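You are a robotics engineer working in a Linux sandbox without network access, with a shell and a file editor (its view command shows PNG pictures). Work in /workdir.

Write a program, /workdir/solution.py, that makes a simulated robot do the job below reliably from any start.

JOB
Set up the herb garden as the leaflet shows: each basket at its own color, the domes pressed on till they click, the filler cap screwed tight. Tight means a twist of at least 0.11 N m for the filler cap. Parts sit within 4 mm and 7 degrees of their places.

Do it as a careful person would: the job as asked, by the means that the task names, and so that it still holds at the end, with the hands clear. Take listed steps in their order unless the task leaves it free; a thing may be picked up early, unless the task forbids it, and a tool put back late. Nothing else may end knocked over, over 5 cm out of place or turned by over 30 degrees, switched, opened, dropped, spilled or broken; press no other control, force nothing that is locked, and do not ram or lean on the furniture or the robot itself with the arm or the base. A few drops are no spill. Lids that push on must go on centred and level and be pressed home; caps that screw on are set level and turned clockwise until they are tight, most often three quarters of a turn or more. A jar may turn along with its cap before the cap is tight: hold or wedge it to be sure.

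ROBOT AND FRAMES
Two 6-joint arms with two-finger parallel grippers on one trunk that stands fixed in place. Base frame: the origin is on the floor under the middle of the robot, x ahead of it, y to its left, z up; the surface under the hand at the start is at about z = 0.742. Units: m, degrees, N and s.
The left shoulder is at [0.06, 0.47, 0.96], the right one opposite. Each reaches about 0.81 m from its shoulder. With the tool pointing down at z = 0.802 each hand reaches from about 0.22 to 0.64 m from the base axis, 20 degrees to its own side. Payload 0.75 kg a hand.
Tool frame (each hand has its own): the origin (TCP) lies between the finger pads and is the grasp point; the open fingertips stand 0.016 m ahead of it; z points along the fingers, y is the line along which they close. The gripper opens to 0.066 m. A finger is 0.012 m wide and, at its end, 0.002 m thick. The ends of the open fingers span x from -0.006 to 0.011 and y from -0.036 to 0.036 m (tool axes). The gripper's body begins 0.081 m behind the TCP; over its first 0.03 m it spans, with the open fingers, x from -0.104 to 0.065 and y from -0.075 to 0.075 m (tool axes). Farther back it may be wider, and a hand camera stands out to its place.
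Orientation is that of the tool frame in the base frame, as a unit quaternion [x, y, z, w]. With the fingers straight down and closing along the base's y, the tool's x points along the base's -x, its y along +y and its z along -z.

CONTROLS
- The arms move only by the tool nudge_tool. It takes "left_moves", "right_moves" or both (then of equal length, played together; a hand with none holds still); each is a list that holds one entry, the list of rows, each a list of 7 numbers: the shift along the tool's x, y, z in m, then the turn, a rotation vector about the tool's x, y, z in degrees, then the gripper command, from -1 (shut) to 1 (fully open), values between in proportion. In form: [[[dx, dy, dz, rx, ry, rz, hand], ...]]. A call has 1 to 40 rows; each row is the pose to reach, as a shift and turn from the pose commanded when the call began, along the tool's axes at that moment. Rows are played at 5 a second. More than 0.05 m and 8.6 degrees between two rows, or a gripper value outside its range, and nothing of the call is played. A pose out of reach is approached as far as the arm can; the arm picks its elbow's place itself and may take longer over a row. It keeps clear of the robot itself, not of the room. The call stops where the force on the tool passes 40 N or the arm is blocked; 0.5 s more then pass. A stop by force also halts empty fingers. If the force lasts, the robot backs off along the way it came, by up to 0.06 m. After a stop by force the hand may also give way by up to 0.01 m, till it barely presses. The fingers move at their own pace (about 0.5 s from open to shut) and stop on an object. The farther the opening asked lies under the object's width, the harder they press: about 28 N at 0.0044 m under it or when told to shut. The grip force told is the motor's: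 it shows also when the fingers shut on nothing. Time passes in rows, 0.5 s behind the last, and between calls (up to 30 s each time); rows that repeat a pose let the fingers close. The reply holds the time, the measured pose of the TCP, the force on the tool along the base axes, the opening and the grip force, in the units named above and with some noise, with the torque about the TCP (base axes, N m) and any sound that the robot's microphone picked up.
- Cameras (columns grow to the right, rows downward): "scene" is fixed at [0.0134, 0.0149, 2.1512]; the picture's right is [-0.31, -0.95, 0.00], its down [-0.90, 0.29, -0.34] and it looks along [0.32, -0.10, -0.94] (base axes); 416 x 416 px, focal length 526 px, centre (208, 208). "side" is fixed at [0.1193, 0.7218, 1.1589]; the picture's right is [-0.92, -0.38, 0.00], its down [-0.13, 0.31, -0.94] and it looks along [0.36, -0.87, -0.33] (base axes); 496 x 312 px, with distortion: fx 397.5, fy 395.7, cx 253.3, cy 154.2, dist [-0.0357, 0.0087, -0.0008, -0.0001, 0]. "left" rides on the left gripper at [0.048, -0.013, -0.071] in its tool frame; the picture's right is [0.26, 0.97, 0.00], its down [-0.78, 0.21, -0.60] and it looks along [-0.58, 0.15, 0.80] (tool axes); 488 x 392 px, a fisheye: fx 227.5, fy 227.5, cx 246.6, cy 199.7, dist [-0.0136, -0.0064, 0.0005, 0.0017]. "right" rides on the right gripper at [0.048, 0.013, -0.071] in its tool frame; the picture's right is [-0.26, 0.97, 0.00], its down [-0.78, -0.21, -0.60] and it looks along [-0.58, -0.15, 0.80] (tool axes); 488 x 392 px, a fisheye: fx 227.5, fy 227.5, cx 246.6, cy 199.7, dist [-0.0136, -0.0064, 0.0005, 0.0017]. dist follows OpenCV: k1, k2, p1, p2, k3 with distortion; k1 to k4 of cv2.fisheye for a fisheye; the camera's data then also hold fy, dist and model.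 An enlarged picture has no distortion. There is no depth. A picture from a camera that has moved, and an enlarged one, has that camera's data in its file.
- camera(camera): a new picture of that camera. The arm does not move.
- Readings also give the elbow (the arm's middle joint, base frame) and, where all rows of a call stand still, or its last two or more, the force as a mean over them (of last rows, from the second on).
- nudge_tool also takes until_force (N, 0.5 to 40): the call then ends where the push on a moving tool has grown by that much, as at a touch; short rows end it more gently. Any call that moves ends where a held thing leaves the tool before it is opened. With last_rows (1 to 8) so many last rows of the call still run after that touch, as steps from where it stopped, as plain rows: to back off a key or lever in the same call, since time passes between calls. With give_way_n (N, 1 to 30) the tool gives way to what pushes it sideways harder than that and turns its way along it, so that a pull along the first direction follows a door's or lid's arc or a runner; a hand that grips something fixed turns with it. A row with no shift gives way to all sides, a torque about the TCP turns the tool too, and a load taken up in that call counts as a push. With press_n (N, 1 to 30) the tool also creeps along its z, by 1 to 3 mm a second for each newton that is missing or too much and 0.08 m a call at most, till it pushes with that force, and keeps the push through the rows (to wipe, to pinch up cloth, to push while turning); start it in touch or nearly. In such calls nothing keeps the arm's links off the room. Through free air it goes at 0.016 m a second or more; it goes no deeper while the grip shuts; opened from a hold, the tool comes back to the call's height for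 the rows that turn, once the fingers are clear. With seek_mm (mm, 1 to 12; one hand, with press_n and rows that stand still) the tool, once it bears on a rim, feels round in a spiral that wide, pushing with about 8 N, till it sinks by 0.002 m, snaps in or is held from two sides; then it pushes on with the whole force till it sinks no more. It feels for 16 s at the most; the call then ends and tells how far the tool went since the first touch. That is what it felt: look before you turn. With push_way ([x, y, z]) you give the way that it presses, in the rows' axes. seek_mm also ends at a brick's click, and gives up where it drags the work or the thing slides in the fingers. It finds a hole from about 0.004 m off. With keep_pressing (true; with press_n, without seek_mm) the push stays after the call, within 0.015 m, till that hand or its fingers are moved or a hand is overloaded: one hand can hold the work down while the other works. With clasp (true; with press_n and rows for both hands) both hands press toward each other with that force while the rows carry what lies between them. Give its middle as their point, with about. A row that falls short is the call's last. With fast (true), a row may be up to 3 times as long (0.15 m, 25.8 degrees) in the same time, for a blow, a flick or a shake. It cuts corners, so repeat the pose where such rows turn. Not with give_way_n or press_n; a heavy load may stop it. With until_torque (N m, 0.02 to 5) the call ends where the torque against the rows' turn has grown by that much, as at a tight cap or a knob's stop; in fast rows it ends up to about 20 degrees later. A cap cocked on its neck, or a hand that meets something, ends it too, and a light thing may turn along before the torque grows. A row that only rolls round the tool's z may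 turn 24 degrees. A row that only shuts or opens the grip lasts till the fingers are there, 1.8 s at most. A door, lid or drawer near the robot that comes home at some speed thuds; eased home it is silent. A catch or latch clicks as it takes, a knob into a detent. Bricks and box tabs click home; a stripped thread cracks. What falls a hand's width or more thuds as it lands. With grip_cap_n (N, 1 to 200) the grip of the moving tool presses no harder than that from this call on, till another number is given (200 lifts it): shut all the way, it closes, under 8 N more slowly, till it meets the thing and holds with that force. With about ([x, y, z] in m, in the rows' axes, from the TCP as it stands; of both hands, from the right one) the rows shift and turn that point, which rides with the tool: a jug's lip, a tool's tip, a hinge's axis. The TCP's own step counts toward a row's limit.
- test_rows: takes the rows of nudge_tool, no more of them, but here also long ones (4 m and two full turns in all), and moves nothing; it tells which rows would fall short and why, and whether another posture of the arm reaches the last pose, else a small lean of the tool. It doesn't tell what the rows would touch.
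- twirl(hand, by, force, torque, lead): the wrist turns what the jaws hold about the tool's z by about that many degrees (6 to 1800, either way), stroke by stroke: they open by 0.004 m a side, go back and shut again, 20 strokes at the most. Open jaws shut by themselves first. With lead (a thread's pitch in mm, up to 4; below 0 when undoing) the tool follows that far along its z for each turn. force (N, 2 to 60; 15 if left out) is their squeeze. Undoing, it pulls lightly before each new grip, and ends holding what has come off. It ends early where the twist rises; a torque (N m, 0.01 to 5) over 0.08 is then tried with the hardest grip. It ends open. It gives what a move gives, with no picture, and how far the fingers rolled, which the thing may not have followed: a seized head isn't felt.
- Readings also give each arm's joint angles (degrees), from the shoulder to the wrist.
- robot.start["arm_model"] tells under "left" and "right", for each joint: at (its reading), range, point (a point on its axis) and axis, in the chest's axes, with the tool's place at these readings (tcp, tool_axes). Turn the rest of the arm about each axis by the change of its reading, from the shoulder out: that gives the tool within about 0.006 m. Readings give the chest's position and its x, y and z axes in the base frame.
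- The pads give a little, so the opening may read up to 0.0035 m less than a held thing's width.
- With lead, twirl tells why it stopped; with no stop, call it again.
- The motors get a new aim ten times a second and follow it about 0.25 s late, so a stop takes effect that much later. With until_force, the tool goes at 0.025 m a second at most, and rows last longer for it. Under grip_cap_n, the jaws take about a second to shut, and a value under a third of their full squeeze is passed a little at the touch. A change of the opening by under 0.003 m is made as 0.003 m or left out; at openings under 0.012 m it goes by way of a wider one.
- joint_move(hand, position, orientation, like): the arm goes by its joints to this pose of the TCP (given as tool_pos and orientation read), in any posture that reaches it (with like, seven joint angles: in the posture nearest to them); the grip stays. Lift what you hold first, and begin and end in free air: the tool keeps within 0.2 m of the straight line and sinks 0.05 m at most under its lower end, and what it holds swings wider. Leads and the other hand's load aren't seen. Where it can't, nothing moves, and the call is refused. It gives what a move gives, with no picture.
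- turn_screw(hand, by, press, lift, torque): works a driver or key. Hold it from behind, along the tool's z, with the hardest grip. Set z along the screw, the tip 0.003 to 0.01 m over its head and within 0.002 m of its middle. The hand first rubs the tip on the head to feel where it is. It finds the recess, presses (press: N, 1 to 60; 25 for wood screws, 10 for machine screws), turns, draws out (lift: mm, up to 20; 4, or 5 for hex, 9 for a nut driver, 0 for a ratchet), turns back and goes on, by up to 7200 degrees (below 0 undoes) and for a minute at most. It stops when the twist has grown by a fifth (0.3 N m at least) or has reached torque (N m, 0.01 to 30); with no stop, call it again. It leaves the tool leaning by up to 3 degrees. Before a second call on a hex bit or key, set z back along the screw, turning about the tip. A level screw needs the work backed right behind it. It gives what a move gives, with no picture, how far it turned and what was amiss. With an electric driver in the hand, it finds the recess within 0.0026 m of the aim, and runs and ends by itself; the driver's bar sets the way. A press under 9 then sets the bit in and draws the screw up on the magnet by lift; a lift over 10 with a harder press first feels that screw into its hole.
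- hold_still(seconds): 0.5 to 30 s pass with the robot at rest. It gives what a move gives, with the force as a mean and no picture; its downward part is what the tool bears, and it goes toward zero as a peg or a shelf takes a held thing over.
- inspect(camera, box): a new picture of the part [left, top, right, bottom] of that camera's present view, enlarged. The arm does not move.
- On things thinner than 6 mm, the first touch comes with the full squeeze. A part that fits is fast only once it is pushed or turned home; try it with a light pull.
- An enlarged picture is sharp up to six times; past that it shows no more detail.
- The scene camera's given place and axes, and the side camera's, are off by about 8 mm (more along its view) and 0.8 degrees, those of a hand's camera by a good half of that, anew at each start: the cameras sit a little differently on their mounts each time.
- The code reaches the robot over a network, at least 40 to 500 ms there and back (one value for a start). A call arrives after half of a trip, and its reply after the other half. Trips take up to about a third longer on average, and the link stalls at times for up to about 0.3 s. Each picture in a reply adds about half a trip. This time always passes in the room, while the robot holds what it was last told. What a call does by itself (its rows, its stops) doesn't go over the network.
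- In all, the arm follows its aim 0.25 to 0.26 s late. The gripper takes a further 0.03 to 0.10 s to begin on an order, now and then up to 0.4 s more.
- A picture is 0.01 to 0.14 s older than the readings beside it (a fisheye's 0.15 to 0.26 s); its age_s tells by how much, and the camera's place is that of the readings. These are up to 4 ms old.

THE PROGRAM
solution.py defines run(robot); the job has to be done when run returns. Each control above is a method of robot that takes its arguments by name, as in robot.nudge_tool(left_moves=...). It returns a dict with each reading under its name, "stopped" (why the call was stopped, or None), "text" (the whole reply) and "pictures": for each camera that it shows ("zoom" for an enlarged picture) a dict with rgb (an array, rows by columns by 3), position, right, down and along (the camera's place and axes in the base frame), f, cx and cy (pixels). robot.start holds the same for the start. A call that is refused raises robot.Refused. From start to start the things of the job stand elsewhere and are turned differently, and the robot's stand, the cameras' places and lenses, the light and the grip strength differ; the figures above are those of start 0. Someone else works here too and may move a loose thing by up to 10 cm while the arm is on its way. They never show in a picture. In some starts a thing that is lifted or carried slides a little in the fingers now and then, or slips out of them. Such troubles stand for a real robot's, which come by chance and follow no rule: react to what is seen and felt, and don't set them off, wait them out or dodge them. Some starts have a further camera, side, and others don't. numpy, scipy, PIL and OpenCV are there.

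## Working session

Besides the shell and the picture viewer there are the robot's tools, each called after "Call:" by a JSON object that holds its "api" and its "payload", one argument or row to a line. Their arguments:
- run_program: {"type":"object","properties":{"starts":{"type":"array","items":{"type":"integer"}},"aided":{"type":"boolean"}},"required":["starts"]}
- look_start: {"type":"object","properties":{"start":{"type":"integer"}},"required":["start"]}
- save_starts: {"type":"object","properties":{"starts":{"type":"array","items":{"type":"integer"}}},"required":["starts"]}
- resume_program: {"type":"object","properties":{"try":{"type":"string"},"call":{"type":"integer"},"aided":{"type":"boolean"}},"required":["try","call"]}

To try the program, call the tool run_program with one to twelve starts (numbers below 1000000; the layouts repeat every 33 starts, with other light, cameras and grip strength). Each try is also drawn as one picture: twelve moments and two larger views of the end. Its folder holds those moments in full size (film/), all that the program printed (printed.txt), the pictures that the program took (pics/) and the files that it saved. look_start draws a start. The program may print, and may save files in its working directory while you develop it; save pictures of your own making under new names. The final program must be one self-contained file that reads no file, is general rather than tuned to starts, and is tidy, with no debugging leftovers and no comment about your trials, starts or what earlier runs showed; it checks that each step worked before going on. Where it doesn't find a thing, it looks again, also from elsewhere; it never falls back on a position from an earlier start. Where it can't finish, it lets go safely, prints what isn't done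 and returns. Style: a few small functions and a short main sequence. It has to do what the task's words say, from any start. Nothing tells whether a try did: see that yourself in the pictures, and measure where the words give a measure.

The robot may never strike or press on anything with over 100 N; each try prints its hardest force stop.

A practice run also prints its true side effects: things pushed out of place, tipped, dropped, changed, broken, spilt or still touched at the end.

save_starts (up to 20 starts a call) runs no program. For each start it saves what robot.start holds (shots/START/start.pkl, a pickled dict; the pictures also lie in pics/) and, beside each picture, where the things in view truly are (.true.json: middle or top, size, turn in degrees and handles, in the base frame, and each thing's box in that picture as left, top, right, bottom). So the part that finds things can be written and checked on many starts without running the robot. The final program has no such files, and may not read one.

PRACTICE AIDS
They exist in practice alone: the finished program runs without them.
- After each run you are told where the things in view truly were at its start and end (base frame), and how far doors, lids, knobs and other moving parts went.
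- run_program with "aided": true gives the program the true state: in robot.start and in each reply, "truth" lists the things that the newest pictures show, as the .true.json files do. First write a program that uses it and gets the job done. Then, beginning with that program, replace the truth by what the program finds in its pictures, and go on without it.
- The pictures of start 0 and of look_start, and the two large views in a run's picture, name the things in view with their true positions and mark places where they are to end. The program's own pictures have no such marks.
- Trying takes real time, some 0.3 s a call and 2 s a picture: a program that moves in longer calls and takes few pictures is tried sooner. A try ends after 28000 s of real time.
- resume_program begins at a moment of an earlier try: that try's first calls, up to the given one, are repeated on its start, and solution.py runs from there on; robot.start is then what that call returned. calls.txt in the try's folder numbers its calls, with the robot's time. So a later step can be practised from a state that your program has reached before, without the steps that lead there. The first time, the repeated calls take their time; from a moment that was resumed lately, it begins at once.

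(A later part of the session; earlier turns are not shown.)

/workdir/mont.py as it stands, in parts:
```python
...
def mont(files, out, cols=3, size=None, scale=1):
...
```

View /workdir/v/a.png

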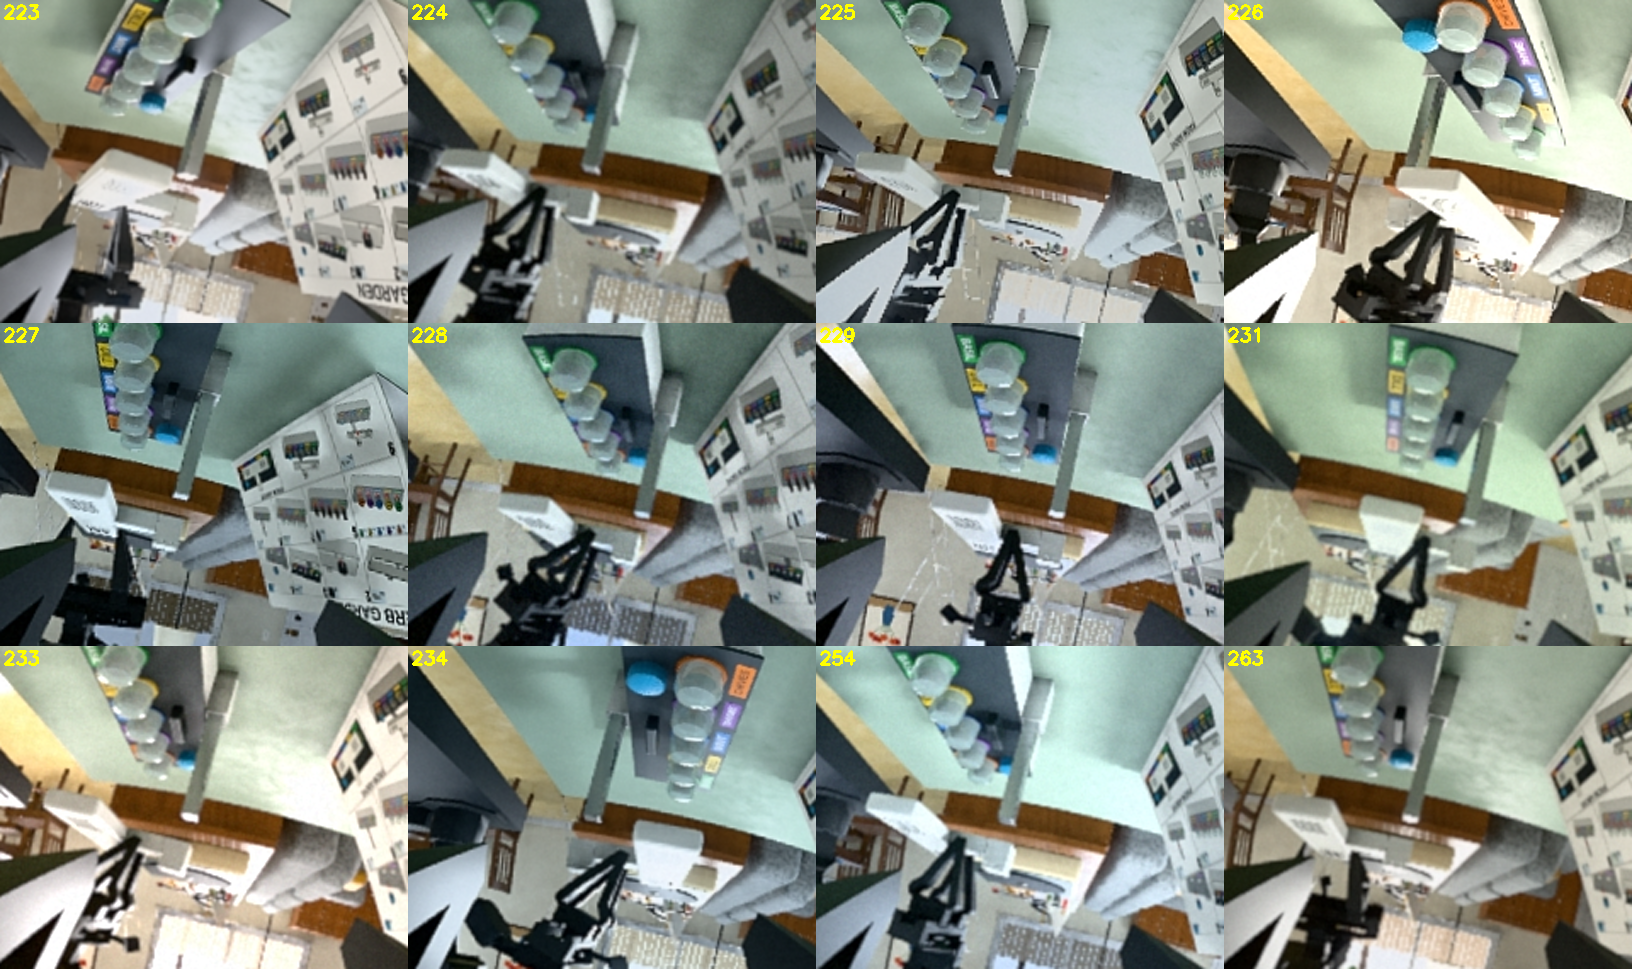

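```bash
cd /workdir && cat > t.py <<'E'
import numpy as np
# tank, pump, deck, 5 baskets, post, lamp, cap  (mm, deg)
D={223:[(490,-23,771,-111),(527,37,767,69),(479,-19,814,-111),(509,93,798),(488,39,798),(468,-13,798),(448,-68,798),(426,-120,798),(540,-42,849,-111),(495,-25,916,-111),(474,-124,818)],
224:[(449,-72,780,-80),None,(438,-75,822,-80),(406,36,807),(416,-21,807),(426,-76,807),(437,-134,807),(447,-190,807),(502,-63,857,100),(455,-72,924,-80),(489,-167,826)],
225:[(469,-74,763,-79),(468,-3,759,99),(458,-76,806,-79),(424,34,790),(436,-24,790),(446,-78,790),(457,-133,790),(467,-189,790),(522,-64,841,-79),(475,-73,908,-79),(509,-168,810)],
226:[(507,-69,778,115),(526,-136,774,115),(519,-63,821,115),(577,-162,805),(553,-109,805),(529,-60,805),(505,-6,805),(481,45,805),(458,-92,856,115),(502,-72,923,115),(447,13,825)],
227:[(474,29,764,-89),(484,99,760,93),(462,27,807,-89),(448,140,791),(450,83,791),(450,29,791),(452,-31,791),(454,-88,791),(527,30,842,-89),(479,29,909,-89),(497,-72,811)],
228:[(602,-125,776,-71),(590,-55,772,-72),(591,-129,818,-72),(544,-23,803),(561,-80,803),(580,-132,803),(598,-186,803),(615,-242,803),(653,-108,853,109),(607,-123,920,-71),(654,-213,822)],
229:[(433,-236,774,-94),(449,-167,770,86),(421,-235,817,-94),(417,-121,801),(414,-177,801),(411,-234,801),(407,-292,801),(403,-349,801),(486,-240,851,-94),(438,-237,918,-94),(448,-337,821)],
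231:[(500,-164,779,-95),(518,-96,775,85),(489,-164,822,-95),(485,-50,806),(482,-107,806),(478,-163,806),(473,-218,806),(468,-275,806),(553,-169,856,85),(506,-165,923,-95),(513,-266,826)],
233:[(521,-78,779,-81),(522,-7,775,-81),(510,-80,821,-81),(479,31,806),(489,-28,806),(499,-82,806),(507,-138,806),(516,-195,806),(573,-69,856,-81),(526,-76,923,-81),(558,-174,825)],
234:[(475,-33,768,94),(468,-105,764,-85),(488,-31,811,94),(510,-143,795),(504,-88,795),(499,-30,795),(494,27,795),(490,84,795),(421,-38,846,-86),(469,-34,913,94),(447,66,815)],
254:[(447,-83,774,-82),(449,-12,770,-82),(436,-83,816,-82),(406,29,801),(415,-28,801),(423,-85,801),(431,-141,801),(441,-197,801),(500,-75,851,98),(453,-82,918,-82),(483,-177,820)],
263:[(523,25,768,-82),(525,95,764,-82),(512,23,810,-82),(483,135,795),(492,77,795),(500,23,795),(507,-36,795),(518,-90,795),(576,33,845,-82),(529,26,912,-82),(560,-71,814)]}
def off(p,q,yaw,nom):
    a=np.radians(yaw);d=np.array(p[:3])-np.array(q[:3]);c,s=np.cos(a),np.sin(a)
    return np.linalg.norm(np.array([c*d[0]+s*d[1],-s*d[0]+c*d[1],d[2]])-nom)
for k,(t,pu,de,*b,po,la,ca) in D.items():
    y=t[3]
    print(k,'pump',round(off(pu,t,y,(-70,11.5,-4)),1) if pu else None,'deck',round(off(de,t,y,(0,-12.5,42.5)),1),'baskets',[round(float(off(x,de,de[3],(57*(i-2),-12,-15.5))),1) for i,x in enumerate(b)],
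      'post',round(off(po,t,y,(0,55,77.5)),1),'lamp',round(off(la,po,y,(0,-46,67)),1),'cap',round(off(ca,de,de[3],(100,33,4)),1),'deg',max(abs((x[3]-y+90)%180-90) for x in (pu,de,po,la) if x))
E
python3 t.py; cmp solution.py runs/079_start263/solution.py && echo same; grep -n "open(\|imwrite\|np.save\|pickle\|truth\|print(" solution.py; cat runs/079_start224/printed.txt; ls runs/079_start224/pics | grep png | head -60 | tr '\n' ' '
```

```text
223 pump 1.7 deck 1.0 baskets [1.4, 0.7, 1.8, 0.8, 1.6] post 1.6 lamp 2.1 cap 0.2 deg 0
224 pump None deck 1.6 baskets [1.0, 0.6, 1.2, 1.3, 1.3] post 1.4 lamp 2.0 cap 1.4 deg 0
225 pump 1.1 deck 1.4 baskets [0.8, 1.9, 0.6, 1.3, 1.6] post 1.2 lamp 1.9 cap 0.5 deg 2
226 pump 1.3 deck 1.1 baskets [1.4, 1.2, 2.3, 1.0, 0.9] post 1.0 lamp 2.4 cap 0.7 deg 0
227 pump 0.3 deck 1.9 baskets [0.9, 1.4, 2.3, 1.4, 2.2] post 2.1 lamp 2.0 cap 0.5 deg 2
228 pump 0.1 deck 1.0 baskets [1.4, 1.9, 1.0, 1.3, 1.0] post 1.4 lamp 2.5 cap 1.2 deg 1
229 pump 0.4 deck 0.7 baskets [0.8, 1.2, 2.0, 2.2, 2.3] post 1.9 lamp 2.1 cap 1.1 deg 0
231 pump 0.9 deck 1.9 baskets [2.1, 1.0, 1.1, 2.0, 1.8] post 1.9 lamp 1.2 cap 0.5 deg 0
233 pump 0.6 deck 1.4 baskets [1.4, 2.5, 1.0, 0.5, 0.7] post 2.4 lamp 1.6 cap 0.5 deg 0
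234 pump 1.4 deck 1.3 baskets [2.3, 1.1, 1.1, 2.1, 2.1] post 1.5 lamp 2.3 cap 1.2 deg 1
254 pump 0.4 deck 2.3 baskets [2.4, 1.3, 1.3, 1.2, 1.3] post 1.6 lamp 1.6 cap 0.6 deg 0
263 pump 1.0 deck 1.5 baskets [1.6, 0.9, 1.7, 1.5, 2.6] post 1.6 lamp 1.6 cap 1.5 deg 0
same
2165:            print(f'{part.name}: {trouble}')
2177:            print(f'withdrawing: {trouble}')
2196:        print(f'Stopped, as {trouble}. Not done:', ', '.join(part.name for part in bench.parts if part not in done))
pump: stopped in row 5 (right hand): the held thing left the tool; the commanded pose is now the measured one
000_left.png 000_right.png 000_scene.png 000_side.png 008_scene.png 009_zoom.png 010_zoom.png 011_zoom.png 012_zoom.png 013_zoom.png 014_zoom.png 015_zoom.png 016_zoom.png 019_left.png 022_left.png 024_left.png 027_left.png 030_left.png 034_right.png 037_right.png 040_right.png 043_right.png 046_right.png 051_right.png 054_right.png 058_right.png 066_scene.png 067_zoom.png 068_scene.png 069_zoom.png 070_zoom.png 071_zoom.png 072_zoom.png 073_zoom.png 074_zoom.png 075_zoom.png 076_zoom.png 079_right.png 082_right.png 085_right.png 089_right.png 091_right.png 094_right.png 096_right.png 098_right.png 104_right.png 106_right.png 109_right.png 113_right.png 116_right.png 121_right.png 123_right.png 126_left.png 127_right.png 128_zoom.png 130_right.png 131_zoom.png 133_right.png 134_zoom.png 136_right.png 
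```

View /workdir/runs/079_start224/film.png

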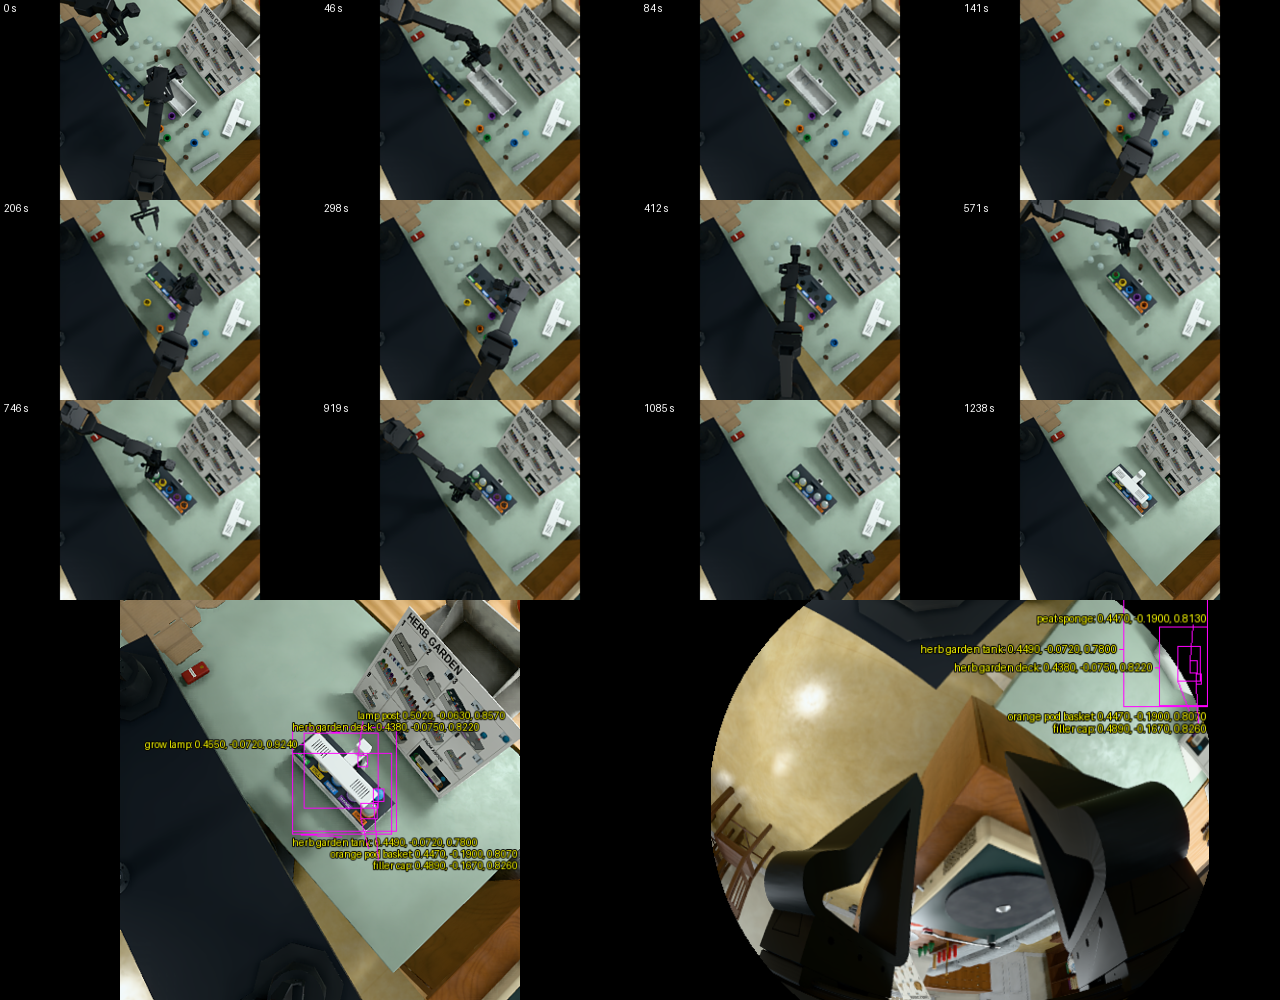

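```bash
cd /workdir && python3 - <<'E'
import cv2,mont
d='runs/079_start224/pics/'
ims=[]
for n in ['085_right','091_right','094_right','096_right','098_right','104_right','106_right','126_left','128_zoom']:
    im=cv2.resize(cv2.imread(d+n+'.png'),(586,470)); cv2.putText(im,n,(3,18),0,.6,(0,255,255),2); ims.append(im)
mont.mont(ims,'v/a.png',3)
E
```

```text
(no output)
```

View /workdir/v/a.png

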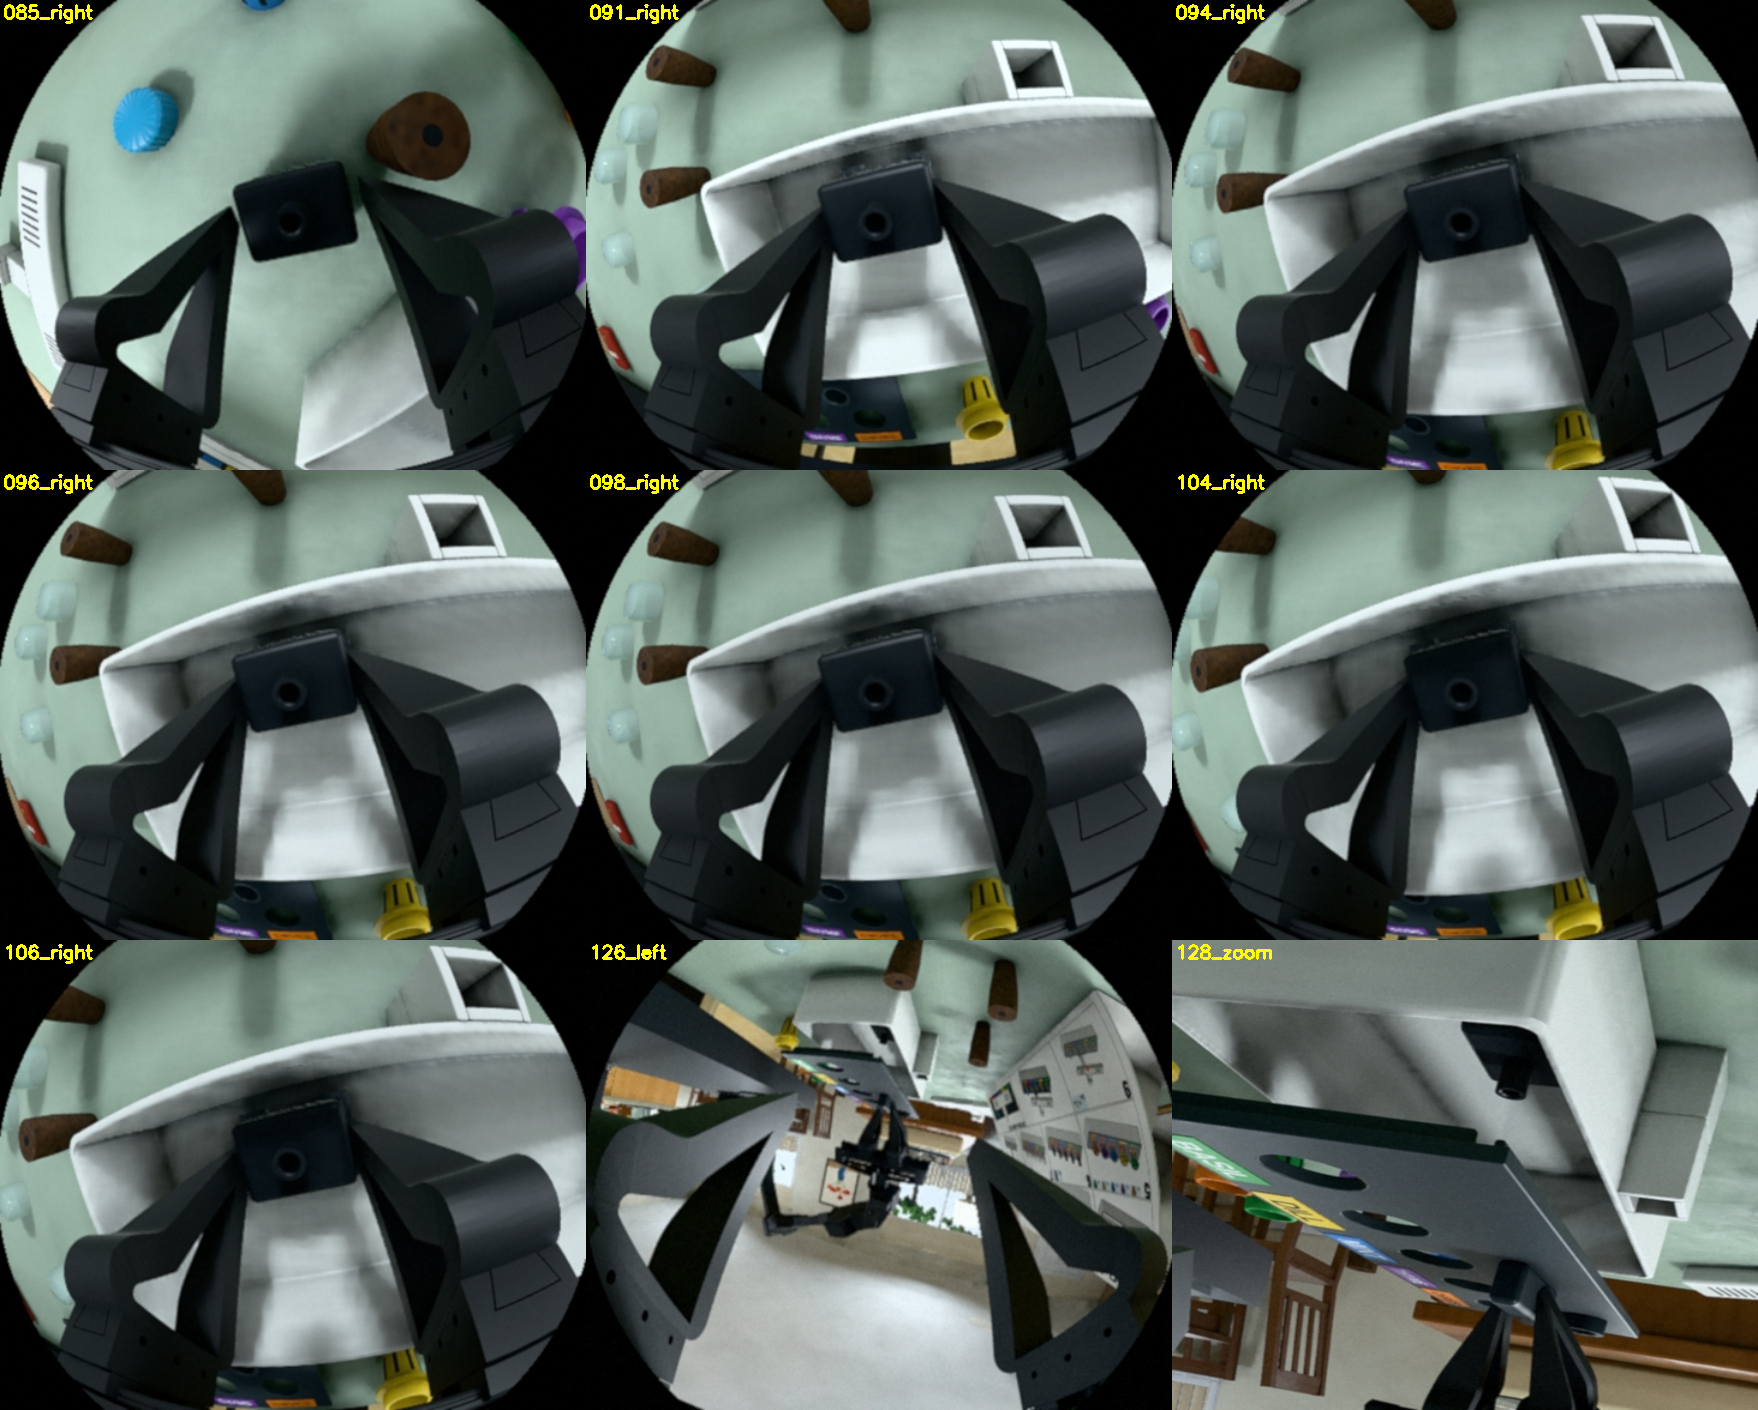

